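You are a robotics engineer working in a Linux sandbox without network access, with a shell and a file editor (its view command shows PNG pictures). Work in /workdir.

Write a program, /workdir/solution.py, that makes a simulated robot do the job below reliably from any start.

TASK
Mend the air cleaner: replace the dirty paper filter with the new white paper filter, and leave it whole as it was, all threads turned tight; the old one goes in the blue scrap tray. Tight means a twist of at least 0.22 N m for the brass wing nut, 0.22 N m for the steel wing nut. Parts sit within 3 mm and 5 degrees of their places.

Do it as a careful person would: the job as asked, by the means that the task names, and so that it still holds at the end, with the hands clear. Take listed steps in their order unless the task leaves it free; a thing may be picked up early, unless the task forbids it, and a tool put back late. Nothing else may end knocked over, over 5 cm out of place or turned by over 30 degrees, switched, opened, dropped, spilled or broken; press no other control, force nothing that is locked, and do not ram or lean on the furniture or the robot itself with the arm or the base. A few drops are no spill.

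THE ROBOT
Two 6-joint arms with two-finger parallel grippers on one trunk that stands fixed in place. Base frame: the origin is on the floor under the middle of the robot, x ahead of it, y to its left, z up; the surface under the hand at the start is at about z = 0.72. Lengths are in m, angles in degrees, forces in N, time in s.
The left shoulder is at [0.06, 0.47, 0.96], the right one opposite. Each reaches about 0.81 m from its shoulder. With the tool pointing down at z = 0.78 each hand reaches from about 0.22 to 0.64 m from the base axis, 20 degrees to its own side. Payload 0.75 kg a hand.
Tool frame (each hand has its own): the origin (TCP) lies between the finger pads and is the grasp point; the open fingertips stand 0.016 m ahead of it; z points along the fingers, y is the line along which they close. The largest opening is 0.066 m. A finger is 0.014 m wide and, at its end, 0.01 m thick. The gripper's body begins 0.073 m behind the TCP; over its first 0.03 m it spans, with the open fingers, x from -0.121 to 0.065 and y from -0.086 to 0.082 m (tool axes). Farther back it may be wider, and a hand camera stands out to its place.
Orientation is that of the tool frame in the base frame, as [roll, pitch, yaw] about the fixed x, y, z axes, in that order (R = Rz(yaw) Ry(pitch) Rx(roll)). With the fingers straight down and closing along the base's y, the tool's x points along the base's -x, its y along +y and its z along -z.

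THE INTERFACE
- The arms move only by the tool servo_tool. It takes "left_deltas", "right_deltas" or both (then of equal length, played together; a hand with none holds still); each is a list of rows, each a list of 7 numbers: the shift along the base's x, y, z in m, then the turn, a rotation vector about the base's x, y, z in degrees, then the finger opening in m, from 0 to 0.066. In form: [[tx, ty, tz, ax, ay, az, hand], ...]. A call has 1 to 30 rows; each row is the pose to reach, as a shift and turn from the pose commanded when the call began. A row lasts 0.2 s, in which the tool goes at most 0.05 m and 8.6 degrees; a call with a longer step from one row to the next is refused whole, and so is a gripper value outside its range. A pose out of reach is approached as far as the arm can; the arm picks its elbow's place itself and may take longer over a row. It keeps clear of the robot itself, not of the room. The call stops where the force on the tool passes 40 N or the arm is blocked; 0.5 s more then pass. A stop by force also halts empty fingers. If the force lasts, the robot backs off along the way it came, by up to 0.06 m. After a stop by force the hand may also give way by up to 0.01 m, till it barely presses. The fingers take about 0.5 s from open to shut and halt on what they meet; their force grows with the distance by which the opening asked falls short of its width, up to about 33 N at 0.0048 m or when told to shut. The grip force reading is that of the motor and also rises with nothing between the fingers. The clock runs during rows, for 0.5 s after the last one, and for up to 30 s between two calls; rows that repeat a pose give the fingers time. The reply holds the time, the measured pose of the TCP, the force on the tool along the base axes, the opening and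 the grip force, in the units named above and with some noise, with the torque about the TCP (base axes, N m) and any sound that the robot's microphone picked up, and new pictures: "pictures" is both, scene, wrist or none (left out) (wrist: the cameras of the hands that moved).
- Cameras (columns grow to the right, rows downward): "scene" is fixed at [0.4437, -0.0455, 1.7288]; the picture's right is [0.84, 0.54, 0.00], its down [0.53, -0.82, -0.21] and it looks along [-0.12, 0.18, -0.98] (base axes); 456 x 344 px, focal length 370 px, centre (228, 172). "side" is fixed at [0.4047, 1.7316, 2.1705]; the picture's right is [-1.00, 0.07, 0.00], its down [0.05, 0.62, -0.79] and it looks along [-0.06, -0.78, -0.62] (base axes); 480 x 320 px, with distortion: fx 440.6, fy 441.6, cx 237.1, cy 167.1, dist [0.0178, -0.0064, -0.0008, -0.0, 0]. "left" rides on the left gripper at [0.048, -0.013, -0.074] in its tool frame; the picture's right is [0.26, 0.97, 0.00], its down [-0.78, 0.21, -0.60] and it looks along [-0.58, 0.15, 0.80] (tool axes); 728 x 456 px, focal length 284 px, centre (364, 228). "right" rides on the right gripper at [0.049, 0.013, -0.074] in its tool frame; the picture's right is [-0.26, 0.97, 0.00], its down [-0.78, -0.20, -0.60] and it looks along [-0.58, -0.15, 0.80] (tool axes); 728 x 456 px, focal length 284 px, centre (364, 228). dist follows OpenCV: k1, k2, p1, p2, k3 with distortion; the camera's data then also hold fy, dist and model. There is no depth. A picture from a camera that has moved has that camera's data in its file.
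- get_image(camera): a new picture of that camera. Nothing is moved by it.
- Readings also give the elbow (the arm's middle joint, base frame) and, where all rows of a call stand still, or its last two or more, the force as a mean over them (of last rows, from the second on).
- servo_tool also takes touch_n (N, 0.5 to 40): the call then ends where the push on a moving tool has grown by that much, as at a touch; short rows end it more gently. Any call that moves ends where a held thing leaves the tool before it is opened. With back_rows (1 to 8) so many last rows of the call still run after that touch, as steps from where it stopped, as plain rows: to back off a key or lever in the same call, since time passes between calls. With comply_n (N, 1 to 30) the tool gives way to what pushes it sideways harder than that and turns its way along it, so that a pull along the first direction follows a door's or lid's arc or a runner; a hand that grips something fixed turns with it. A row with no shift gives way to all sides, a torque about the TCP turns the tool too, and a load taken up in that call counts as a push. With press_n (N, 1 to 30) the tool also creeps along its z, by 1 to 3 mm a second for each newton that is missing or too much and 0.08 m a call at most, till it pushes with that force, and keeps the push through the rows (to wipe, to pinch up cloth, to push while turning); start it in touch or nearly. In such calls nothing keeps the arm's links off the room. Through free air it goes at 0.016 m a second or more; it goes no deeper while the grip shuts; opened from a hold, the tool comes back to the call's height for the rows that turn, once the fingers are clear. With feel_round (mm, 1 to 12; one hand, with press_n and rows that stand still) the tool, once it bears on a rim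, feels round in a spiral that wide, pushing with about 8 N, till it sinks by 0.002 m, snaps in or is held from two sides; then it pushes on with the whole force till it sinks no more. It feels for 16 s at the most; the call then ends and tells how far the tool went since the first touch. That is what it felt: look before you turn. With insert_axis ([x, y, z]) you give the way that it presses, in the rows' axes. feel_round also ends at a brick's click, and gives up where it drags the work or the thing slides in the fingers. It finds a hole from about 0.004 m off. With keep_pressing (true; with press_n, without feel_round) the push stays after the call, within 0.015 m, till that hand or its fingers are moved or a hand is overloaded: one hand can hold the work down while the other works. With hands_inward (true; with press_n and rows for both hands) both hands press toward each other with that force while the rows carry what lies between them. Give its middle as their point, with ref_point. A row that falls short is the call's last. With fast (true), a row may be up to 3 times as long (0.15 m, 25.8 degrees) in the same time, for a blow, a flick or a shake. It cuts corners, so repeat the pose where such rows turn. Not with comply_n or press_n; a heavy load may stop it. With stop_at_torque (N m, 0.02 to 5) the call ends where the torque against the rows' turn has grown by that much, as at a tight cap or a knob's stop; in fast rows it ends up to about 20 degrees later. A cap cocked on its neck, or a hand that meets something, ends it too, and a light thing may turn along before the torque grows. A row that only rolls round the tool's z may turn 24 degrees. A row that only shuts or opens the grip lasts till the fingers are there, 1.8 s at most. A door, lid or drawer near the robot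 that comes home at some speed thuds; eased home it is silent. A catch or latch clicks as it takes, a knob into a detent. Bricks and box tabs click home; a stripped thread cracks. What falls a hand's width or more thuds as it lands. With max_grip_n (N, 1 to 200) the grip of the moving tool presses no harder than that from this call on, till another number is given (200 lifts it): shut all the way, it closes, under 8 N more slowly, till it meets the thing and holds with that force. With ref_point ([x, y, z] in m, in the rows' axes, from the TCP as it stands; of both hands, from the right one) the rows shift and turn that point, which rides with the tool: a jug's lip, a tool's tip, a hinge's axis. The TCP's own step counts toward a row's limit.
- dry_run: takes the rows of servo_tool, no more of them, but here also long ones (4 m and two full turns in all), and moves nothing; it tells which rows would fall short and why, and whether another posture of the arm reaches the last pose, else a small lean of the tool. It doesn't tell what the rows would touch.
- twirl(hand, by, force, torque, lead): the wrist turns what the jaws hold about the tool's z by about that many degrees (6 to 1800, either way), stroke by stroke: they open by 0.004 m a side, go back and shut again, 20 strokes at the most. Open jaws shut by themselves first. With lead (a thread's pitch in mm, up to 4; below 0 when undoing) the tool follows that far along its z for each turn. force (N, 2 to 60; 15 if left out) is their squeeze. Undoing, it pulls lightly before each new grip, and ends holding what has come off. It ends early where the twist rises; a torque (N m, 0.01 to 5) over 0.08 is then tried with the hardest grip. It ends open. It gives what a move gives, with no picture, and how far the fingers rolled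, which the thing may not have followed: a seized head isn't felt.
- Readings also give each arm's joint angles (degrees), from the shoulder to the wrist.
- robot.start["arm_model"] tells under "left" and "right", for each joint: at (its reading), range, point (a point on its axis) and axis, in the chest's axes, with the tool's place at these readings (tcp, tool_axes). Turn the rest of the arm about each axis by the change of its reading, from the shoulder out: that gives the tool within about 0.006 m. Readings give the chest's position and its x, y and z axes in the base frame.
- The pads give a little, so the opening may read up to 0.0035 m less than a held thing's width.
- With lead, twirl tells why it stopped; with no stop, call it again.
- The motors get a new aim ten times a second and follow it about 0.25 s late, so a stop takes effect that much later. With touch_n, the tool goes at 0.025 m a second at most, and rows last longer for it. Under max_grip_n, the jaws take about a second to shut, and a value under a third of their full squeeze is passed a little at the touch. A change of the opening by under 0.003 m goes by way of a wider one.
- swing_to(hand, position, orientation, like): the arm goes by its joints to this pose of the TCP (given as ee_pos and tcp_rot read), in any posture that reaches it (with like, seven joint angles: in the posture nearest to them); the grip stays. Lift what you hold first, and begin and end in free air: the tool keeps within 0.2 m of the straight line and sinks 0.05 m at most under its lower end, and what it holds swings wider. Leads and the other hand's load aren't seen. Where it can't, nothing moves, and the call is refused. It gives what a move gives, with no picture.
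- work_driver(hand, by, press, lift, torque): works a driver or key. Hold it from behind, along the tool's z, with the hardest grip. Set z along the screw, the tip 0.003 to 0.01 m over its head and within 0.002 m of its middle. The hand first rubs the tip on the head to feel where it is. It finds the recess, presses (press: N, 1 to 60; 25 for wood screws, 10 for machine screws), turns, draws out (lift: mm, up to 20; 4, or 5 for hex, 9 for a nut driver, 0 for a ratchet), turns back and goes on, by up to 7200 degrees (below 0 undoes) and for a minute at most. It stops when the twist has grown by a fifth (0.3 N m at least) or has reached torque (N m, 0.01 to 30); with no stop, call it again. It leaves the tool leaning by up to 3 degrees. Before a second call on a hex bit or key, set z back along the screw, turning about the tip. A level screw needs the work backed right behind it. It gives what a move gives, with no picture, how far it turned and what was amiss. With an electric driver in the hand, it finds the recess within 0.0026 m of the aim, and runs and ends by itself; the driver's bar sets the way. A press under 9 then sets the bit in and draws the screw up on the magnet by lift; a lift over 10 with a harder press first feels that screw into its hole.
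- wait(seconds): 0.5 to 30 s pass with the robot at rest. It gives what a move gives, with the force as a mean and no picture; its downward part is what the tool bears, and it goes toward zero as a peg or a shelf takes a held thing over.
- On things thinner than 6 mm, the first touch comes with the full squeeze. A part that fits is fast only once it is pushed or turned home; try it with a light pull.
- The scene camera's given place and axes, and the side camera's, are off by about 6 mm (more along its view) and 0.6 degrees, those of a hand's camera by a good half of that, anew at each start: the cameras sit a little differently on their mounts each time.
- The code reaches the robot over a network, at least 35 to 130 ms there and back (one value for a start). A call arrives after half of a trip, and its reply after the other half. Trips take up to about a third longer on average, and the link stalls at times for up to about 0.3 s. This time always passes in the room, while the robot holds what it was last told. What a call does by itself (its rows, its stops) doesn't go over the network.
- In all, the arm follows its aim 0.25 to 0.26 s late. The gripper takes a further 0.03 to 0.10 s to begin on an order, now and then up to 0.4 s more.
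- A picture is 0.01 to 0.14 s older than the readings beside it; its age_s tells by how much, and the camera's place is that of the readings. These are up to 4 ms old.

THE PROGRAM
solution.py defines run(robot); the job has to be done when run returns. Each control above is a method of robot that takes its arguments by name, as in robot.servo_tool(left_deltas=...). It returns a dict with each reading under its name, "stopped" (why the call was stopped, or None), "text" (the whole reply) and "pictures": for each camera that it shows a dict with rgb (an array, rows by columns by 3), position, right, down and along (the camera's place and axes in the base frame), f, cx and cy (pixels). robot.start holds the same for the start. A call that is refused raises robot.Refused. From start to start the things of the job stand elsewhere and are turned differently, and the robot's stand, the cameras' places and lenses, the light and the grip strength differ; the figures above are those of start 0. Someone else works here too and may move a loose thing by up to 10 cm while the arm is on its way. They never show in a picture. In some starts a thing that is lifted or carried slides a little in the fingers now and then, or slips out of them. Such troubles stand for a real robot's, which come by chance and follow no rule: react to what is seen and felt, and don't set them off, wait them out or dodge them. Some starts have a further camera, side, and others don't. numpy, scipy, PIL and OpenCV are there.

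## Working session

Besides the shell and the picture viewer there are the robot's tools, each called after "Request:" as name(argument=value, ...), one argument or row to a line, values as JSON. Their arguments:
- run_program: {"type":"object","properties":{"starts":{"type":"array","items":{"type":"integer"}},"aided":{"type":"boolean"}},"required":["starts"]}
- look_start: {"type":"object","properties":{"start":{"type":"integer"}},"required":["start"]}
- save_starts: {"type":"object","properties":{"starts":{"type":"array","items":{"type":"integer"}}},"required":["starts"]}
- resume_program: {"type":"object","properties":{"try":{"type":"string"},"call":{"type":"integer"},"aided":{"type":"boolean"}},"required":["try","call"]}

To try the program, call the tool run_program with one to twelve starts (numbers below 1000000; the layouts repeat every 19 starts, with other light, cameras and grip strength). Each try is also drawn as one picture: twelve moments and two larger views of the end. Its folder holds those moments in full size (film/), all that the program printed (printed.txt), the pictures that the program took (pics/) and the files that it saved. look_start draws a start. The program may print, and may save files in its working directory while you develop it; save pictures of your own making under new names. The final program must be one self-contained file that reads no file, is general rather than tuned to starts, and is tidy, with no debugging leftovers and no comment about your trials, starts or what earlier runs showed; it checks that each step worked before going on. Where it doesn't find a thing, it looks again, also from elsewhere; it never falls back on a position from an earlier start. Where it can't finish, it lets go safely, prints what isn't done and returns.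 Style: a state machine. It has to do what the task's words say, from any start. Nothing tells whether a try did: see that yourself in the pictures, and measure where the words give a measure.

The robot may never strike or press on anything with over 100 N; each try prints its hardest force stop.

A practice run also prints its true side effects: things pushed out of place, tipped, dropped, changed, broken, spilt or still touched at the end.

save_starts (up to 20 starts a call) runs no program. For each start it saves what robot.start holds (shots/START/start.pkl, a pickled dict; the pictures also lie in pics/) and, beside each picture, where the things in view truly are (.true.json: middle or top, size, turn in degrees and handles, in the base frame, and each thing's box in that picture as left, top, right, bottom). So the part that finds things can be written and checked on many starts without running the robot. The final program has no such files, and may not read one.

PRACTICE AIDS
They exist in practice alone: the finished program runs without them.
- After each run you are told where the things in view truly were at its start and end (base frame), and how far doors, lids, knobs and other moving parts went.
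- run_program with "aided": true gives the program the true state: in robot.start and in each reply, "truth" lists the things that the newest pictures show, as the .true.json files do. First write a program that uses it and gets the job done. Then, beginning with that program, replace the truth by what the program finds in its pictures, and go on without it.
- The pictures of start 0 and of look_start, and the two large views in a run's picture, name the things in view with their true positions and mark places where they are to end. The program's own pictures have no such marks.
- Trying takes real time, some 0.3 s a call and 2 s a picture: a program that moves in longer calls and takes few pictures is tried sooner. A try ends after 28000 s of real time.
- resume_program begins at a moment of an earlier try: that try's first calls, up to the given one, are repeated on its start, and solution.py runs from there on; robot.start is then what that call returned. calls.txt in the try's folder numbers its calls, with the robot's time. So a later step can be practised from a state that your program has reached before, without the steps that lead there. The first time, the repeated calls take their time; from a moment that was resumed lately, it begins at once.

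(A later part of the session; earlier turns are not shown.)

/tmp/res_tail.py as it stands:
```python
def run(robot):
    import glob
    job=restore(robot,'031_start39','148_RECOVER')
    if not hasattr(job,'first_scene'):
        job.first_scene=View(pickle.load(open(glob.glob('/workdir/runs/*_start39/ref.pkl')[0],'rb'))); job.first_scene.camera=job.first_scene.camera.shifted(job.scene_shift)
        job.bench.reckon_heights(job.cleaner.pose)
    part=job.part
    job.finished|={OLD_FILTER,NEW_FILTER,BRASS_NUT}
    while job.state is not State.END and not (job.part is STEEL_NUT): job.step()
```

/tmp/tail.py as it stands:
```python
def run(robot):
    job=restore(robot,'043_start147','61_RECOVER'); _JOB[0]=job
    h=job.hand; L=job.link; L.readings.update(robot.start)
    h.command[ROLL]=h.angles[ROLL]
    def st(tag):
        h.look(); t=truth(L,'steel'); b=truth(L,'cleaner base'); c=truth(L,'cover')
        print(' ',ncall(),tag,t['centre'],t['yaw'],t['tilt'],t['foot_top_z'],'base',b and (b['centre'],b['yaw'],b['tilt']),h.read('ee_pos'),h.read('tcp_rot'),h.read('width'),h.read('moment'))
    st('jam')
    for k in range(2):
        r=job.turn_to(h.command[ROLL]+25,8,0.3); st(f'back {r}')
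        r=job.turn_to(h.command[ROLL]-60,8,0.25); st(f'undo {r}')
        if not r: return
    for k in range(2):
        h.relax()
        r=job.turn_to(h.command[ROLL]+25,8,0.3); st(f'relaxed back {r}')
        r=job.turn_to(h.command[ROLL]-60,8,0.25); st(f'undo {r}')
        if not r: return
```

```bash
cd /workdir && ls -la . src t | head -120 && wc -l src/*.py && cat mk.sh res.sh
```

```text
.:
total 304
drwxr-xr-x  11 agent agent   4096 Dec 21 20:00 .
drwxr-xr-x  22 root  root    4096 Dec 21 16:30 ..
drwxr-xr-x   2 agent agent   4096 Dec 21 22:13 __pycache__
-rw-r--r--   1 agent agent   2042 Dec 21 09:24 cal_c.py
-rw-r--r--   1 agent agent   1632 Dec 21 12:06 cal_d.py
-rw-r--r--   1 agent agent   2263 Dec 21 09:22 cal_f.py
-rw-r--r--   1 agent agent   3045 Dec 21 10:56 cal_n.py
-rw-r--r--   1 agent agent   2533 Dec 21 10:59 cal_n2.py
-rw-r--r--   1 agent agent   2968 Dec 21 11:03 cal_n3.py
-rw-r--r--   1 agent agent   2463 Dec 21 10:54 cal_s.py
-rw-r--r--   1 agent agent    914 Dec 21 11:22 chk1.py
-rw-r--r--   1 agent agent    410 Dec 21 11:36 chk2.py
-rw-r--r--   1 agent agent   5094 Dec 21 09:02 dev2.py
-rw-r--r--   1 agent agent   2222 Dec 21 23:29 devh.py
-rw-r--r--   1 agent agent   1917 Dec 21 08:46 devlib.py
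-rw-r--r--   1 agent agent    382 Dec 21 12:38 ed.py
-rw-r--r--   1 agent agent    327 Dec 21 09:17 fin.py
-rw-r--r--   1 agent agent   1158 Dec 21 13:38 holdt.py
-rw-r--r--   1 agent agent    973 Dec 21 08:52 id1.py
-rw-r--r--   1 agent agent   1497 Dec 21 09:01 id2.py
-rw-r--r--   1 agent agent    977 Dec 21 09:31 id3.py
-rw-r--r--   1 agent agent   1322 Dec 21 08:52 kin.py
-rw-r--r--   1 agent agent   1383 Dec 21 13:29 lagh.py
-rw-r--r--   1 agent agent    774 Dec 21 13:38 lagstat.py
-rw-r--r--   1 agent agent   1121 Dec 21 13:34 lagv.py
-rw-r--r--   1 agent agent    344 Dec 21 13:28 lagw.py
-rwxr-xr-x   1 agent agent     96 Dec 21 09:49 last.sh
-rw-r--r--   1 agent agent   1163 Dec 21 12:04 lg.py
-rwxr-xr-x   1 agent agent    137 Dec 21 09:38 mk.sh
-rw-r--r--   1 agent agent   1404 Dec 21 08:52 mont.py
-rw-r--r--   1 agent agent   1398 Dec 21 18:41 off.py
drwxr-xr-x  10 agent agent   4096 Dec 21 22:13 old
-rw-r--r--   1 agent agent    959 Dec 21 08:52 ov.py
drwxr-xr-x   2 agent agent   4096 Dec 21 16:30 pics
-rwxr-xr-x   1 agent agent    599 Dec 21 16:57 res.sh
drwxr-xr-x 118 agent agent   4096 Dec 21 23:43 runs
drwxr-xr-x  60 agent agent   4096 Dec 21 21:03 shots
-rw-r--r--   1 agent agent    669 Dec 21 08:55 show.py
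-rw-r--r--   1 agent agent 101635 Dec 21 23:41 solution.py
drwxr-xr-x   2 agent agent   4096 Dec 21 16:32 src
drwxr-xr-x   3 agent agent   4096 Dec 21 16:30 start0
drwxr-xr-x   2 agent agent   4096 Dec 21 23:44 t
drwxr-xr-x   2 agent agent   4096 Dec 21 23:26 tmp
-rw-r--r--   1 agent agent    768 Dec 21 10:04 topv.py
-rwxr-xr-x   1 agent agent    434 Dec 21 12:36 tq.sh
-rwxr-xr-x   1 agent agent    247 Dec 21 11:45 tr.sh
-rw-r--r--   1 agent agent    580 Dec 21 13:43 trayt.py
-rw-r--r--   1 agent agent   4713 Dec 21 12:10 vdev.py
-rw-r--r--   1 agent agent   2120 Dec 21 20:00 vv.py
-rw-r--r--   1 agent agent   1200 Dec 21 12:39 x.py

src:
total 116
drwxr-xr-x  2 agent agent  4096 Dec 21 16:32 .
drwxr-xr-x 11 agent agent  4096 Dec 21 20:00 ..
-rw-r--r--  1 agent agent  2239 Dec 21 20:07 a_base.py
-rw-r--r--  1 agent agent 15541 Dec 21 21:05 b_view.py
-rw-r--r--  1 agent agent  2352 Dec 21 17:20 c_fingers.py
-rw-r--r--  1 agent agent 11670 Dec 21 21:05 d_things.py
-rw-r--r--  1 agent agent 12240 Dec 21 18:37 f_arm.py
-rw-r--r--  1 agent agent  6329 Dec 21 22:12 g_eye.py
-rw-r--r--  1 agent agent 12290 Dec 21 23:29 h_world.py
-rw-r--r--  1 agent agent  8069 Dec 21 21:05 i_plan.py
-rw-r--r--  1 agent agent 27897 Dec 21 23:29 j_job.py

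t:
total 228
drwxr-xr-x  2 agent agent 4096 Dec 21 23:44 .
drwxr-xr-x 11 agent agent 4096 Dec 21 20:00 ..
-rw-r--r--  1 agent agent  976 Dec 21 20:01 aside.py
-rw-r--r--  1 agent agent 1184 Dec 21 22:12 aside2.py
-rw-r--r--  1 agent agent  632 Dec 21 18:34 basemv.py
-rw-r--r--  1 agent agent  718 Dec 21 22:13 brk.py
-rw-r--r--  1 agent agent 1240 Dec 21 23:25 cock.py
-rw-r--r--  1 agent agent 1063 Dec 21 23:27 cock2.py
-rw-r--r--  1 agent agent 1327 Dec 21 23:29 cock3.py
-rw-r--r--  1 agent agent 2807 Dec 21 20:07 cover.py
-rw-r--r--  1 agent agent 3178 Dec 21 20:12 cover2.py
-rw-r--r--  1 agent agent 6445 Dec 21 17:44 dev.py
-rw-r--r--  1 agent agent  666 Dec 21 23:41 drift.py
-rw-r--r--  1 agent agent 1377 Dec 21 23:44 drift2.py
-rw-r--r--  1 agent agent 2878 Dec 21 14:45 drop.py
-rw-r--r--  1 agent agent  521 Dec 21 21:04 expo.py
-rw-r--r--  1 agent agent  834 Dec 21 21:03 expo2.py
-rw-r--r--  1 agent agent 1497 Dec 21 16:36 handshape.py
-rw-r--r--  1 agent agent  652 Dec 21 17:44 leans.py
-rw-r--r--  1 agent agent  670 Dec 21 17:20 lo.py
-rw-r--r--  1 agent agent  838 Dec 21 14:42 mapt.py
-rw-r--r--  1 agent agent 2587 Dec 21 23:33 moved.py
-rw-r--r--  1 agent agent  510 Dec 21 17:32 obl.py
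-rw-r--r--  1 agent agent  473 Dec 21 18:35 p63.py
-rw-r--r--  1 agent agent  806 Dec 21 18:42 p63b.py
-rw-r--r--  1 agent agent  750 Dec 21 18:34 p70.py
-rw-r--r--  1 agent agent  462 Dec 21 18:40 p70b.py
-rw-r--r--  1 agent agent  985 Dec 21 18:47 p71.py
-rw-r--r--  1 agent agent  786 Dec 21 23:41 p_reset.py
-rw-r--r--  1 agent agent 1185 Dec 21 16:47 pl2.py
-rw-r--r--  1 agent agent 1152 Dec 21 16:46 plans.py
-rw-r--r--  1 agent agent 1041 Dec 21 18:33 puts.py
-rw-r--r--  1 agent agent 1039 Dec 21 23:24 q71.py
-rw-r--r--  1 agent agent  170 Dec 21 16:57 ref.py
-rw-r--r--  1 agent agent  857 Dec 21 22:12 rise.py
-rw-r--r--  1 agent agent 1390 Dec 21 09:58 scr.py
-rw-r--r--  1 agent agent  866 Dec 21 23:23 seat.py
-rw-r--r--  1 agent agent 1708 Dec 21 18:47 seq.py
-rw-r--r--  1 agent agent  952 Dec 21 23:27 slv.py
-rw-r--r--  1 agent agent  895 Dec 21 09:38 t1.py
-rw-r--r--  1 agent agent 2255 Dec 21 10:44 t10.py
-rw-r--r--  1 agent agent 1836 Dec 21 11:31 t11.py
-rw-r--r--  1 agent agent  109 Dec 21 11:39 t12.py
-rw-r--r--  1 agent agent  890 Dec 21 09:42 t2.py
-rw-r--r--  1 agent agent  716 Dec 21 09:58 t3.py
-rw-r--r--  1 agent agent 1920 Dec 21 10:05 t4.py
-rw-r--r--  1 agent agent  734 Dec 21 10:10 t5.py
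-rw-r--r--  1 agent agent 1540 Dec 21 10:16 t6.py
-rw-r--r--  1 agent agent  924 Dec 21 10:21 t7.py
-rw-r--r--  1 agent agent 3755 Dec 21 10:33 t8.py
-rw-r--r--  1 agent agent 1280 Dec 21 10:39 t9.py
   90 src/a_base.py
  320 src/b_view.py
   52 src/c_fingers.py
  246 src/d_things.py
  249 src/f_arm.py
  125 src/g_eye.py
  217 src/h_world.py
  143 src/i_plan.py
  563 src/j_job.py
 2005 total
#!/bin/bash
# usage: mk.sh tail.py
cd /workdir; cat src/*.py devh.py "$@" > solution.py; python3 -m py_compile solution.py && echo built
#!/bin/bash
# res.sh run ckname [stop-expression] : build a resuming solution
cd /workdir; st=${1##*_}
cat > /tmp/res_tail.py <<EOT
def run(robot):
    import glob
    job=restore(robot,'$1','$2')
    if not hasattr(job,'first_scene'):
        job.first_scene=View(pickle.load(open(glob.glob('/workdir/runs/*_$st/ref.pkl')[0],'rb'))); job.first_scene.camera=job.first_scene.camera.shifted(job.scene_shift)
        job.bench.reckon_heights(job.cleaner.pose)
    part=job.part
    ${4:-pass}
    while job.state is not State.END and not (${3:-False}): job.step()
EOT
./mk.sh t/dev.py /tmp/res_tail.py
```

```bash
cd /workdir && cat src/f_arm.py
```

```text
# ---------------------------------------------------------------- arms

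WAIST, SHOULDER, ELBOW, FOREARM, WRIST, ROLL = range(6)
WIDE = 0.066
FINGERS_DOWN = np.diag([-1.0, 1.0, -1.0])
STRETCH = 0.59  # the farthest that a wrist is taken from its shoulder in free moves
USUAL_LAG = np.array([[-0.17, -2.2, -0.9, -0.13, -0.33, -0.25], [0.14, -0.1, 0.0, 0.13, 0.22, 0.22]])
LAG_SPREAD = np.array([0.4, 1.3, 0.8, 0.5, 0.6, 0.5])


class Trouble(Exception):
    """A step did not do what it should."""


class Link:
    """The robot, with its newest readings."""

    def __init__(self, robot):
        self.robot = robot
        self.readings = dict(robot.start)

    def call(self, name, **arguments):
        try:
            reply = getattr(self.robot, name)(**arguments)
        except self.robot.Refused as refusal:
            raise Trouble(f"the robot refused {name}: {refusal}") from refusal
        self.readings.update(reply)
        return reply


class Chain:
    """An arm's six joints. Angles are in degrees, and a rising roll turns a nut tight."""

    def __init__(self, start, side):
        model = start["arm_model"][side]
        points = np.array([*model["point"], model["tcp"]]) + start["chest position"]
        self.shoulder = points[1]
        self.upper, self.fore, self.hand = np.linalg.norm(points[[3, 5, 7]] - points[[1, 3, 5]], axis=1)
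        crank = model["at"][3] - angle_between(points[3] - points[1], points[5] - points[3])
        self.low, self.high = np.array(model["range"])[[0, 1, 3, 4, 5, 6]].T + [0, crank, -crank, 0, 0, 0]

    def forward(self, angles):
        upper = about_z(angles[WAIST]) @ about_y(angles[SHOULDER])
        fore = upper @ about_y(angles[ELBOW])
        hand = fore @ about_z(angles[FOREARM]) @ about_y(angles[WRIST]) @ about_z(angles[ROLL])
        return Pose(self.shoulder + (self.upper * upper + self.fore * fore + self.hand * hand)[:, 2], hand)

    def inverse(self, pose):
        wrist = self.wrist(pose)
        elbow = np.arccos(np.clip((wrist @ wrist - self.upper ** 2 - self.fore ** 2) / (2 * self.upper * self.fore),
                                  -1, 1))
        shoulder = angle_between(wrist, UP) - bearing([self.upper + self.fore * np.cos(elbow),
                                                       self.fore * np.sin(elbow)])
        hand = (about_z(bearing(wrist)) @ about_y(shoulder + np.degrees(elbow))).T @ pose.rot
        return np.array([bearing(wrist), shoulder, np.degrees(elbow), bearing(hand[:, 2]),
                         angle_between(hand[:, 2], UP), bearing([-hand[2, 0], hand[2, 1]])])

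    def wrist(self, pose):
        return pose.pos - self.hand * pose.axis - self.shoulder

    def azimuth(self, point):
        return bearing(point - self.shoulder)

    def reaches(self, pose, stretch=STRETCH, spare=4):
        if not 0.2 < np.linalg.norm(self.wrist(pose)) <= stretch:
            return False
        angles = self.inverse(pose)
        return bool(np.all((angles > self.low + spare) & (angles < self.high - spare)))

    def eased(self, pose, stretch=STRETCH):
        """The pose, leant just enough to bring the wrist within reach."""
        hinge = np.radians(unit(np.cross(pose.axis, pose.pos - self.shoulder)))
        for lean in np.arange(0, 60, 0.5):
            leant = Pose(pose.pos, turn(hinge * lean) @ pose.rot)
            if np.linalg.norm(self.wrist(leant)) <= stretch:
                return leant
        return pose


class Arm:
    """One arm. Each joint trails its command by an amount that depends on the way it is going: `lag` holds that
    for both ways and is learnt from the readings. `sag` is the hand's tilt that the readings don't show.
    After a call that ended early the arm is `adrift`: its command is known only roughly."""

    def __init__(self, link, side):
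        self.link, self.side = link, side
        self.chain = Chain(link.robot.start, side)
        self.lag = USUAL_LAG.copy()
        self.way = np.ones(6, int)
        self.sag = np.zeros(3)
        self.command = self.meant = self.angles
        self.opening = WIDE
        self.adrift = True

    def read(self, name):
        return self.link.readings[f"{self.side}_{name}"]

    @property
    def angles(self):
        rot = Rotation.from_euler("xyz", self.read("tcp_rot"), degrees=True).as_matrix()
        return self.chain.inverse(Pose(self.read("ee_pos"), rot))

    @property
    def pose(self):
        return self.pose_at(self.angles)

    @property
    def twist(self):
        """The torque with which the hand turns clockwise."""
        return float(-self.pose.axis @ self.read("moment"))

    def sagged(self, pose, share=1.0):
        return Pose(pose.pos, turn(about_z(self.chain.azimuth(pose.pos)) @ self.sag * share) @ pose.rot)

    def pose_at(self, angles):
        return self.sagged(self.chain.forward(angles))

    def level(self, seen_up):
        """Learns the sag from the direction in which an upright thing seems to stand."""
        self.sag = self.sag + about_z(-self.chain.azimuth(self.pose.pos)) @ turn_vector(tilt_onto(seen_up, UP))

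    def send(self, rows, **options):
        """Plays rows. Returns whether a stop on torque ended them; any other early end is trouble."""
        reply = self.link.call("servo_tool", **{f"{self.side}_deltas": np.array(rows, float).tolist()},
                               pictures="none", **options)
        if reply["stopped"] or "as far as the arm can" in reply["text"]:
            self.meant, self.adrift = self.angles, True
            if "torque grew" not in str(reply["stopped"]):
                self.command = self.meant
                raise Trouble(f"the {self.side} arm stopped: {reply['stopped'] or 'out of reach'}")
            self.command = np.r_[self.command[:ROLL], self.meant[ROLL]]
        return bool(reply["stopped"])

    def play(self, commands, hold=1):
        commands = list(commands) + [commands[-1]] * hold
        for batch in np.array_split(commands, (len(commands) + 20) // 21):
            first = self.chain.forward(self.command)
            aims = [self.chain.forward(command) for command in batch]
            self.send([[*(aim.pos - first.pos), *np.degrees(turn_vector(aim.rot @ first.rot.T)), self.opening]
                       for aim in aims])
            self.command = batch[-1]

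    def follow(self, path, learn=True):
        """Takes the joints along a list of angles."""
        commands, asked = [self.command], np.zeros(6, bool)
        for angles in path:
            going = np.abs(angles - self.meant) > 0.02
            self.way = np.where(going, angles > self.meant, self.way).astype(int)
            self.meant = np.where(going, angles, self.meant)
            asked |= going
            commands += self.rows_between(commands[-1], np.where(going, angles + self.lag[self.way, range(6)],
                                                                 commands[-1]))
        self.play(commands[1:])
        if learn:
            self.lag[self.way, range(6)] += 0.3 * asked * (not self.adrift) * np.clip(self.meant - self.angles, -1, 1)
            self.lag = np.sort(np.clip(self.lag, USUAL_LAG - LAG_SPREAD, USUAL_LAG + LAG_SPREAD), axis=0)
            self.meant = self.angles

    def rows_between(self, a, b):
        start, end = self.chain.forward(a), self.chain.forward(b)
        count = int(max(np.linalg.norm(end.pos - start.pos) / 0.047,
                        np.degrees(np.linalg.norm(turn_vector(end.rot @ start.rot.T))) / 8.3)) + 1
        return list(np.linspace(a, b, count + 1)[1:])

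    def move(self, *goals, step=0.03, learn=True):
        """Takes the tool along straight lines through the goals."""
        path = [self.meant]
        for goal in goals:
            goal = self.chain.eased(self.sagged(goal, -1), 0.601)
            start, first, last = self.chain.forward(path[-1]), path[-1], self.chain.inverse(goal)
            if not self.chain.reaches(goal, 0.602, 1.5):
                raise Trouble(f"the {self.side} arm cannot reach {np.round(goal.pos, 3)}")
            swing = turn_vector(tilt_onto(start.axis, goal.axis))
            count = int(max(np.linalg.norm(goal.pos - start.pos) / step,
                            np.degrees(np.linalg.norm(swing)) / 5, abs(last[ROLL] - first[ROLL]) / 6.5)) + 1
            for share in np.linspace(0, 1, count + 1)[1:]:
                angles = self.chain.inverse(Pose(start.pos + (goal.pos - start.pos) * share,
                                                 turn(swing * share) @ start.rot))
                angles[ROLL] = first[ROLL] + (last[ROLL] - first[ROLL]) * share
                path.append(angles)
        self.follow(path[1:], learn)

    def swing(self, goal):
        """Goes to a pose in free air, after which the command is known exactly."""
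        self.link.call("swing_to", hand=self.side, position=goal.pos.tolist(), like=list(self.read("joint angles")),
                       orientation=Rotation.from_matrix(goal.rot).as_euler("xyz", degrees=True).tolist())
        self.command, self.meant, self.adrift = self.chain.inverse(goal), self.angles, False

    def steps_to(self, point, target):
        """The turns of shoulder, forearm and wrist that bring a point of the tool onto a target close by,
        and how far each of them moves it."""
        angles = self.angles
        here = self.pose_at(angles).at(point)
        joints = np.eye(6)[[SHOULDER, FOREARM, WRIST]]
        motions = np.array([self.pose_at(angles + 0.1 * joint).at(point) - here for joint in joints]) / 0.1
        steps = np.linalg.solve(motions.T, target - here)
        return joints * steps[:, None], np.abs(steps) * np.linalg.norm(motions, axis=1)

    def trim(self, point, target, across, along=np.inf):
        """Brings a point of the tool onto a target; without `along`, onto the shoulder's arc through it."""
        for _ in range(10):
            steps, sizes = self.steps_to(point, target)
            wrong = sizes > [along, across, across]
            if not wrong.any():
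                return
            self.meant = self.angles
            self.follow([self.meant + np.clip(wrong @ steps, -2, 2)])

    def dip(self, point, rise):
        """Raises or lowers a point of the tool a little by the shoulder alone, which cannot stray sideways."""
        self.meant = self.angles
        step = self.steps_to(point, self.pose.at(point) + UP * rise)[0][0]
        self.follow([self.meant + step * share for share in (0.33, 0.67, 1)], learn=False)

    def slide(self, goal, step, push=8.0):
        """Goes straight to a pose above or below, step by step. Returns False if the tool meets something on the way.
        The push at which it gives up includes the joints' friction, which is higher on the way up."""
        start = self.pose_at(self.meant).pos
        way = unit(goal.pos - start)
        push += 7 * (way[2] > 0)
        for pos in np.linspace(start, goal.pos, int(np.linalg.norm(goal.pos - start) / step) + 2)[1:]:
            before = self.pose.pos
            self.move(Pose(pos, goal.rot), learn=False)
            force, slowed = -way[2] * self.read("contact_force")[2], (self.pose.pos - before) @ way < 0.5 * step
            if force > (push if slowed else push + 5) or (pos - self.pose.pos) @ way > 0.02:
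                return False
        return True

    def relax(self):
        """Stops pushing, wherever the tool is."""
        self.meant = self.angles
        self.play(self.rows_between(self.command, self.meant + self.lag.mean(0)), hold=0)

    def grip(self, opening, force=200.0):
        self.opening = opening
        self.send([[0, 0, 0, 0, 0, 0, opening]] * 2, max_grip_n=force)
        return self.read("width")

    def spin(self, rows, shift=np.zeros(3), **options):
        """Plays rows of (roll, share of the shift, opening). Returns whether a stop on torque ended them."""
        aim = self.chain.forward(self.command)
        roll, share, self.opening = rows[-1]
        if self.send([[*(shift * share), *(aim.axis * roll), opening] for roll, share, opening in rows], **options):
            return True
        self.command = self.chain.inverse(aim.shifted(shift * share)) + np.eye(6)[ROLL] * roll
        self.meant = self.angles
        return False
```

```bash
cd /workdir && cat src/j_job.py | head -420
```

```text
# ---------------------------------------------------------------- the job

TIGHT_TWIST = 0.45  # N m beyond the wrist's own friction
MOST_TROUBLES = MOST_DETOURS = 8  # with any one part
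NO_POINTS = np.zeros((0, 3))


class State(Enum):
    SURVEY = auto()
    CHOOSE = auto()
    GRASP = auto()
    UNSCREW = auto()
    LIFT_OFF = auto()
    SET_DOWN = auto()
    PICK_UP = auto()
    PUT_ON = auto()
    TIGHTEN = auto()
    CHECK = auto()
    RECOVER = auto()
    LEAVE = auto()
    END = auto()


class Job:
    """The state machine. Each state is a method that returns the next state or raises Trouble."""

    def __init__(self, robot):
        self.link = Link(robot)
        self.hands = [Hand(self.link, side) for side in ("left", "right")]
        self.cleaner, self.bench = Cleaner(), Bench()
        self.planner = Planner(self.hands, self.cleaner, self.bench)
        self.part = self.plan = self.first_scene = None
        self.finished = set()  # the parts that are where they are to end
        self.troubles, self.detours = Counter(), Counter()
        self.surveyed = False
        self.state = self.failed = State.SURVEY

    @property
    def hand(self):
        return self.plan.hand

    @property
    def fitting(self):
        return OLD_FILTER in self.finished

    def step(self):
        try:
            self.state = getattr(self, self.state.name.lower())()
        except Exception as trouble:
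            print(f"{self.state.name}: {trouble}")
            self.troubles[self.part] += 1
            if self.plan:
                self.planner.failures[self.part, self.hand, self.plan.lean] += 1
            self.surveyed = False
            if self.state is not State.RECOVER:
                self.failed = self.state
            self.state = State.LEAVE if self.troubles[self.part] > MOST_TROUBLES else State.RECOVER

    # ------------------------------------------------------------ looking round and choosing

    def survey(self):
        """Finds the cleaner, the tray and the loose parts whose places aren't known, and maps the bench."""
        for hand in self.hands:
            hand.rest()
        self.surveyed = True
        scene = View(self.link.call("get_image", camera="scene")["pictures"]["scene"])
        if self.first_scene is None:
            rough = found(standing_fits(scene, self.cleaner.thing, Pose([0.45, 0, BENCH_Z]), 0.42, 0.003))
            if rough is None:
                raise Trouble("the cleaner is not to be seen")
            self.cleaner.pose = Pose(rough.pos, about_z(rough.yaw))
        lost = self.forget(self.part)
        views = []
        for hand in reversed(self.hands):
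            self.use(hand)
            for ahead, aside in ((-0.03, 0.14), (0.06, 0.3)):
                point = self.cleaner.pose.pos + [ahead, aside * hand.outward, 0.3]
                hand.go(hand.chain.eased(grasp_pose(point, 0, 0)))
                if ahead < 0 and lost and self.cleaner.bears(hand, lost):
                    return State.CHOOSE
                views.append(self.inspect(hand) if ahead < 0 else hand.look())
        if self.first_scene is None:
            self.first_scene = scene
            scene.camera = scene.camera.shifted((self.cleaner.pose.pos - rough.pos) * [1, 1, 0])
        scene.camera = self.first_scene.camera
        if not self.fitting:
            self.bench.tray = self.sighting([scene] + views, TRAY) or self.bench.tray
            if self.bench.tray is None:
                raise Trouble("the tray is not to be seen")
        for part in (NEW_FILTER, *TAKING_ORDER):
            if part not in (*self.cleaner.parts, *self.bench.standing, *self.finished):
                self.bench.standing[part] = self.search(part, scene, views)
        self.bench.draw([scene] + views, self.cleaner.pose)
        return State.CHOOSE

    def forget(self, part):
        """Gives up what is known of an unfinished part's place. Returns the part if it may be on the stud."""
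        if part is None or part in self.finished or self.bench.standing.pop(part, None):
            return None
        self.cleaner.parts.pop(part, None)
        return part

    def sighting(self, views, thing):
        """The pose in which a thing seems to stand anywhere on the bench, going by some pictures, or None."""
        middle = Pose([*self.cleaner.pose.pos[:2], BENCH_Z])
        pose = found(entry for view in views for entry in standing_fits(view, thing, middle, 0.45))
        return pose and Pose([*pose.pos[:2], BENCH_Z], about_z(pose.yaw))

    def search(self, part, scene, views):
        """Finds a loose part. It looks from close by wherever the bench has changed, wherever the part seems to be
        and round the cleaner, first with the nearer hand and then with the other."""
        middle = self.cleaner.pose.pos
        points = self.bench.changes(self.first_scene, scene, middle)[:5]
        if pose := self.sighting(views + [scene], part):
            points.append(pose.pos)
        for rank in range(len(self.hands)):
            fits = (entry for point in points + [middle] for entry in self.look_over(point, rank, part))
            if pose := found(fits, 0.78 if part.is_round else 0.7, 0.86):
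                return pose
        raise Trouble(f"the {part.name} is not to be seen")

    def look_over(self, point, rank, part):
        """Fits of a part round a point, as one of the hands sees it from above."""
        hand = sorted(self.hands, key=lambda hand: np.linalg.norm(point - hand.chain.shoulder))[rank]
        heading = hand.chain.azimuth(point)
        over = hand.chain.eased(grasp_pose([*point[:2], BENCH_Z] + about_z(heading) @ [-0.045, 0, 0.235], heading, 0))
        if hand.chain.reaches(over):
            self.use(hand)
            hand.go(over)
            for pose, support in loose_fits(hand.look(), part, point, 0.09):
                others = [self.cleaner.pose, *self.bench.standing.values()]
                if all(np.linalg.norm((pose.at(part.middle) - other.pos)[:2]) > part.radius for other in others):
                    yield pose, support

    def choose(self):
        """Picks the next part, the hand for it and its way."""
        on = self.cleaner.parts
        if not self.surveyed:
            return State.SURVEY
        if self.fitting:
            self.part = next((part for part in FITTING_ORDER if part not in self.finished), None)
        else:
            self.part = next((part for part in TAKING_ORDER if part in on), OLD_FILTER)
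        if self.part is None:
            return State.LEAVE
        needs_hand = self.part.is_round == (self.failed is State.CHECK)  # to be seated anew, or to be tightened
        if self.fitting and self.part in on and self.cleaner.seats(self.part) and not needs_hand:
            return State.CHECK
        for kept_free in (self.kept_free(), NO_POINTS):
            if plan := self.plan_for(self.part, kept_free) or self.plan_detour(self.part, kept_free):
                self.plan = plan
                return State.GRASP if self.part in on else State.PICK_UP
        raise Trouble(f"no hand can take the {self.part.name} to its next place")

    @property
    def tray_spots(self):
        return self.bench.tray.at(grid([0, -0.012, 0.012], [0, -0.012, 0.012], [0.004]))

    def plan_for(self, part, kept_free):
        """The direct way for a part, if there is one."""
        if part is NEW_FILTER or self.fitting:
            return self.planner.to_cleaner(part)
        if part is OLD_FILTER:
            return self.planner.to_bench(part, self.tray_spots)
        return self.planner.to_bench(part, self.bench.spots(part, self.cleaner.pose, kept_free))

    def plan_detour(self, part, kept_free):
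        """A way to a spot from which the other hand, or the same in another posture, can take a part on."""
        takers = list(self.planner.at_cleaner(part))
        if part is OLD_FILTER:
            takers = [(hand, lean) for hand in self.hands for lean in (20, 30, 0)
                      if self.planner.at_bench(hand, lean, part, self.tray_spots)]
        if self.detours[part] >= MOST_DETOURS:
            return None
        spots = self.bench.spots(part, self.cleaner.pose, kept_free)
        plan = self.planner.to_takers(part, spots, takers) or self.planner.turned_round(part, spots)
        self.detours[part] += plan is not None
        return plan

    def kept_free(self):
        """Points that will be needed for the parts that have the least choice of places."""
        points = NO_POINTS
        for part in (OLD_FILTER, NEW_FILTER, BRASS_NUT):
            plan = part not in self.finished and part is not self.part and self.plan_for(part, points)
            for stop in (plan.take, plan.leave) if plan else ():
                spot = self.cleaner.pose.pos + UP * part.seat if stop.spot is None else stop.spot
                tool = grasp_pose(spot + UP * part.pad, stop.heading, plan.lean)
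                round_it = spot + circle(part.radius + 0.02, 0, 16)[0]
                points = np.vstack([points, tool.at(hand_outline(part.opening)), round_it])
        return points

    def use(self, hand):
        for other in self.hands:
            if other is not hand:
                other.rest()

    def inspect(self, hand):
        """Looks at the cleaner, and farther round its place if it isn't there."""
        view = self.cleaner.inspect(hand)
        if view is None:
            if pose := found(standing_fits(hand.look(), self.cleaner.thing, self.cleaner.pose, 0.13, 0.008)):
                self.cleaner.pose = pose
                view = self.cleaner.inspect(hand)
        if view is None:
            raise Trouble("the cleaner is not where it was")
        return view

    def see_on_cleaner(self):
        self.inspect(self.hand)
        part, pose = self.part, self.cleaner.parts[self.part]
        if part.pitch:
            pose = Pose(UP * np.clip(pose.pos[2] - 0.001, part.seat, part.seat + part.travel), about_z(pose.yaw))
        return self.cleaner.pose @ pose

    def see_on_bench(self):
        pose = found(fits_near(self.hand.look(), self.part, self.bench.standing[self.part]))
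        if pose is None:
            raise Trouble(f"the {self.part.name} is not where it was")
        self.bench.standing[self.part] = pose
        return pose

    # ------------------------------------------------------------ taking hold

    def take_hold(self, pose, see):
        """Closes in on a part, looking again on the way down, and grips it."""
        hand, part = self.hand, self.part
        self.use(hand)
        hand.opening = part.opening
        way, above = self.way_off(pose), part.height - part.pad + 0.014 if part.is_round else 0.012
        if self.plan.take.slanting:
            above += 0.015
        first = max(0.07, BENCH_Z + STUD_TOP + 0.03 - pose.at(UP * part.pad)[2]) if part in self.cleaner.parts else 0.09
        for gap in [first, above + 0.02] + [above] * 4:
            goal = hand.chain.eased(self.grasp_at(pose).shifted(way * gap), 0.595)
            (hand.go if gap == first else hand.move)(goal)
            before, pose = pose, see()
            if np.linalg.norm(pose.pos - before.pos) > 0.025:
                raise Trouble(f"the {part.name} has been moved")
            if gap == above and np.linalg.norm(pose.pos - before.pos) < 0.004:
                break
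        else:
            raise Trouble(f"the {part.name} is seen at a new place each time")
        point = pose.at(UP * part.pad)
        hand.trim(PAD, point + way * ((hand.pose.at(PAD) - point) @ way), 0.001)
        hand.slide(Pose(point - hand.pose.rot @ PAD, hand.pose.rot), 0.008)
        if (hand.pose.at(PAD) - point) @ way > 0.005:
            raise Trouble(f"the fingers do not get down beside the {part.name}")
        hand.trim(PAD, point, 0.0006, 0.002 if part.is_round else 0.0011)
        hand.grip(0, part.squeeze)
        self.correct_grip()
        hand.part, hand.hold = part, hand.pose.inverse() @ pose
        hand.hold.pos[1] = 0
        hand.relax()

    def correct_grip(self):
        """Takes a nut anew, higher or lower, where the fingers have closed on what is under it or over it."""
        hand, part = self.hand, self.part
        for _ in range(0 if part.is_round else 3):
            if hand.grips(part):
                break
            target = hand.pose.at(PAD) + UP * np.copysign(0.0025, hand.read("width") - part.width)
            hand.grip(part.opening)
            hand.trim(PAD, target, 0.0008, 0.001)
            hand.grip(0, part.squeeze)
        if not hand.grips(part):
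            raise Trouble(f"the fingers did not close on the {part.name} as they should")

    def grasp_at(self, pose):
        heading = self.plan.take.heading
        spin = wrap(pose.yaw - heading, 180) if self.part.pitch and self.part in self.cleaner.parts else 0
        return grasp_pose(pose.at(UP * self.part.pad), heading, self.plan.lean, spin, pose.axis if pose.tilted else UP)

    def way_off(self, pose):
        """The direction from which the hand comes to a part."""
        return -self.grasp_at(pose).axis if self.plan.take.slanting else UP

    def carry_on(self):
        self.hand.see_hold(self.hand.look())
        return State.PUT_ON if self.plan.leave.spot is None else State.SET_DOWN

    def grasp(self):
        """Grips the uppermost part on the cleaner."""
        self.take_hold(self.cleaner.place_of(self.part), self.see_on_cleaner)
        del self.cleaner.parts[self.part]
        if self.part.is_round:
            return State.LIFT_OFF
        return State.TIGHTEN if self.fitting and self.failed is not State.CHECK else State.UNSCREW

    def pick_up(self):
        """Takes a part from the bench. The cover will hide the cleaner, so for it the hand first measures the cleaner
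        from where it will hold it."""
        hand, part = self.hand, self.part
        if part is COVER and self.plan.leave.spot is None:
            self.use(hand)
            hand.go(grasp_pose(self.on_axis(STUD_TOP + 0.035), self.plan.leave.heading, self.plan.lean))
            self.inspect(hand)
        self.take_hold(self.bench.standing[part], self.see_on_bench)
        way = unit(self.way_off(self.bench.standing.pop(part)) + 0.2 * UP)
        hand.move(hand.pose.shifted(way * 0.03 / way[2]), step=0.01)
        return self.carry_on()

    def let_go(self):
        """Opens the fingers and draws them off upward. Returns where the part was left."""
        hand = self.hand
        pose, hand.part = hand.part and hand.held, None
        hand.relax()
        hand.grip(self.part.opening)
        hand.move(hand.raised(hand.pose, min(hand.pose.pos[2] + 0.035, 1.0)), step=0.008)
        return pose

    # ------------------------------------------------------------ nuts

    def regrip(self, roll, rise):
        """Takes the nut, which has risen so far from its seat, anew half a turn further back. The hand is kept
        on its axis, and takes it the deeper the more room there is under it."""
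        hand, nut = self.hand, self.part
        height = self.cleaner.pose.pos[2] + nut.seat + nut.pad + 0.7 * np.clip(rise, 0, nut.travel)
        middle = hand.chain.forward(hand.command - hand.lag.mean(0)).pos
        shift = 0.3 * (hand.pose.pos - middle) * [1, 1, 0]
        shift[2] = np.clip(0.5 * (height - hand.pose.at(PAD)[2]), -0.0015, 0.0015)
        rows = [(1.04 * roll * share, 0, nut.opening) for share in np.linspace(0, 1, 10)]
        hand.spin(rows + [(roll, 1, nut.opening)] * 2 + [(roll, 1, 0)], shift, max_grip_n=nut.squeeze)
        self.correct_grip()

    def turn_to(self, roll, pace, torque):
        """Turns the held nut till the last joint is at an angle. Returns whether a stop on torque ended that."""
        change = roll - self.hand.command[ROLL]
        shares = np.linspace(0, 1, int(abs(change) / pace) + 2)[1:]
        return self.hand.spin([(change * share, 0, 0) for share in shares], stop_at_torque=torque)

    def undo_to(self, roll, torques):
        """Turns the held nut loose till the last joint is at an angle. Where it binds, it is turned back a little
        and tried again, slowly and with the next of some torques."""
        for torque in torques:
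            if not self.turn_to(roll, 22 if torque < 0.3 else 8, torque):
                return
            self.hand.relax()
            self.turn_to(self.hand.command[ROLL] + 25, 8, 0.3)
        raise Trouble(f"the {self.part.name} jams")

    def unscrew(self):
        """Turns a nut off its thread. It is off after enough turns, or as soon as it rises with the hand."""
        hand, nut = self.hand, self.part
        rises = np.arange(min(self.height - nut.seat, nut.travel), nut.travel + 1.6 * nut.pitch, nut.pitch / 2)
        for rise in rises:
            if rise > rises[0]:
                self.regrip(180, rise)
            taken, may_be_tight = hand.pose.pos[2], rise < rises[0] + 0.7 * nut.pitch and rise < nut.travel / 2
            self.undo_to(0 if rise == rises[-1] else -90, (0.8, 0.8) if may_be_tight else (0.25, 0.3, 0.3, 0.5, 0.8))
            if (lifted := hand.pose.pos[2] - taken) > 0.0028:
                break
        hand.hold = hand.pose.inverse() @ self.cleaner.pose @ Pose(UP * (nut.seat + nut.travel + lifted))
        hand.hold.pos[:2] = 0
        return State.LIFT_OFF

    def tighten(self):
        """Runs the held nut down its thread and turns it tight."""
        hand, nut = self.hand, self.part
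        rise, friction = min(self.height - nut.seat, nut.travel), []
        for _ in range(int(2 * nut.travel / nut.pitch) + 8):
            stopped = self.turn_to(90, 9, 0.1)
            idle = float(np.clip(np.median(friction or [0.1]), 0.03, 0.2))
            if (stopped or hand.twist > idle + 0.12) and self.creep(idle):
                break
            friction.append(hand.twist)
            if hand.command[ROLL] > 70:
                rise -= nut.pitch / 2
                self.regrip(-180, rise)
        else:
            raise Trouble(f"the {nut.name} does not come tight")
        hand.grip(nut.opening)
        self.let_go()
        return State.CHECK

    def creep(self, idle):
        """Turns on in small steps till the twist is high enough. Returns False if the nut still runs freely."""
        hand, free = self.hand, 0
        while free < 3 and hand.command[ROLL] < 165:
            missing = idle + TIGHT_TWIST - hand.twist
            if missing < 0:
                return True
            free = free + 1 if hand.twist < idle + 0.05 else 0
            hand.spin([(min(0.8 + 7 * missing, 3.5), 0, 0)] * 2)
        return False

    # ------------------------------------------------------------ along the stud

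    def on_axis(self, height, offset=(0, 0)):
        """The point for the held part's origin at a height on the cleaner. The sleeve follows the filter till it is
        on its seat."""
        filter_on = self.part is SLEEVE and (self.cleaner.parts.get(OLD_FILTER) or self.cleaner.parts.get(NEW_FILTER))
        middle = filter_on.pos[:2] if filter_on and height > SLEEVE.seat else np.zeros(2)
        return self.cleaner.pose.at([*(middle + offset), height])

    @property
    def height(self):
        """How high the held part's origin is on the cleaner."""
        return self.hand.held.pos[2] - self.cleaner.pose.pos[2]

    def slide_to(self, height, step=0.007):
        return self.hand.slide(self.hand.carrying(self.on_axis(height), self.hand.pose.rot), step)

    def pass_gate(self, gate):
        """Takes the held part up or down through a gate, feeling round it if need be. Returns whether it passed."""
        hand, way = self.hand, np.sign(gate.beyond)
        round_about = 1.3 * gate.play * circle(1.0, 0, 6)[0][[0, 2, 4, 1, 3, 5], :2]
        for offset in np.vstack([np.zeros((3, 2)), round_about]):
            hand.move(hand.carrying(self.on_axis(gate.height - way * 0.0045, offset), hand.pose.rot), step=0.005)
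            self.cleaner.inspect(hand, 0.006)
            point = hand.hold.at(UP * gate.mouth)
            hand.trim(point, self.on_axis(gate.height + gate.mouth, offset), min(0.0005, 0.35 * gate.play))
            hand.dip(point, gate.height + gate.beyond - self.height)
            if way * (self.height - gate.height - gate.through) > 0:
                return True
        return False

    def lift_off(self):
        """Lifts the held part off the stud."""
```

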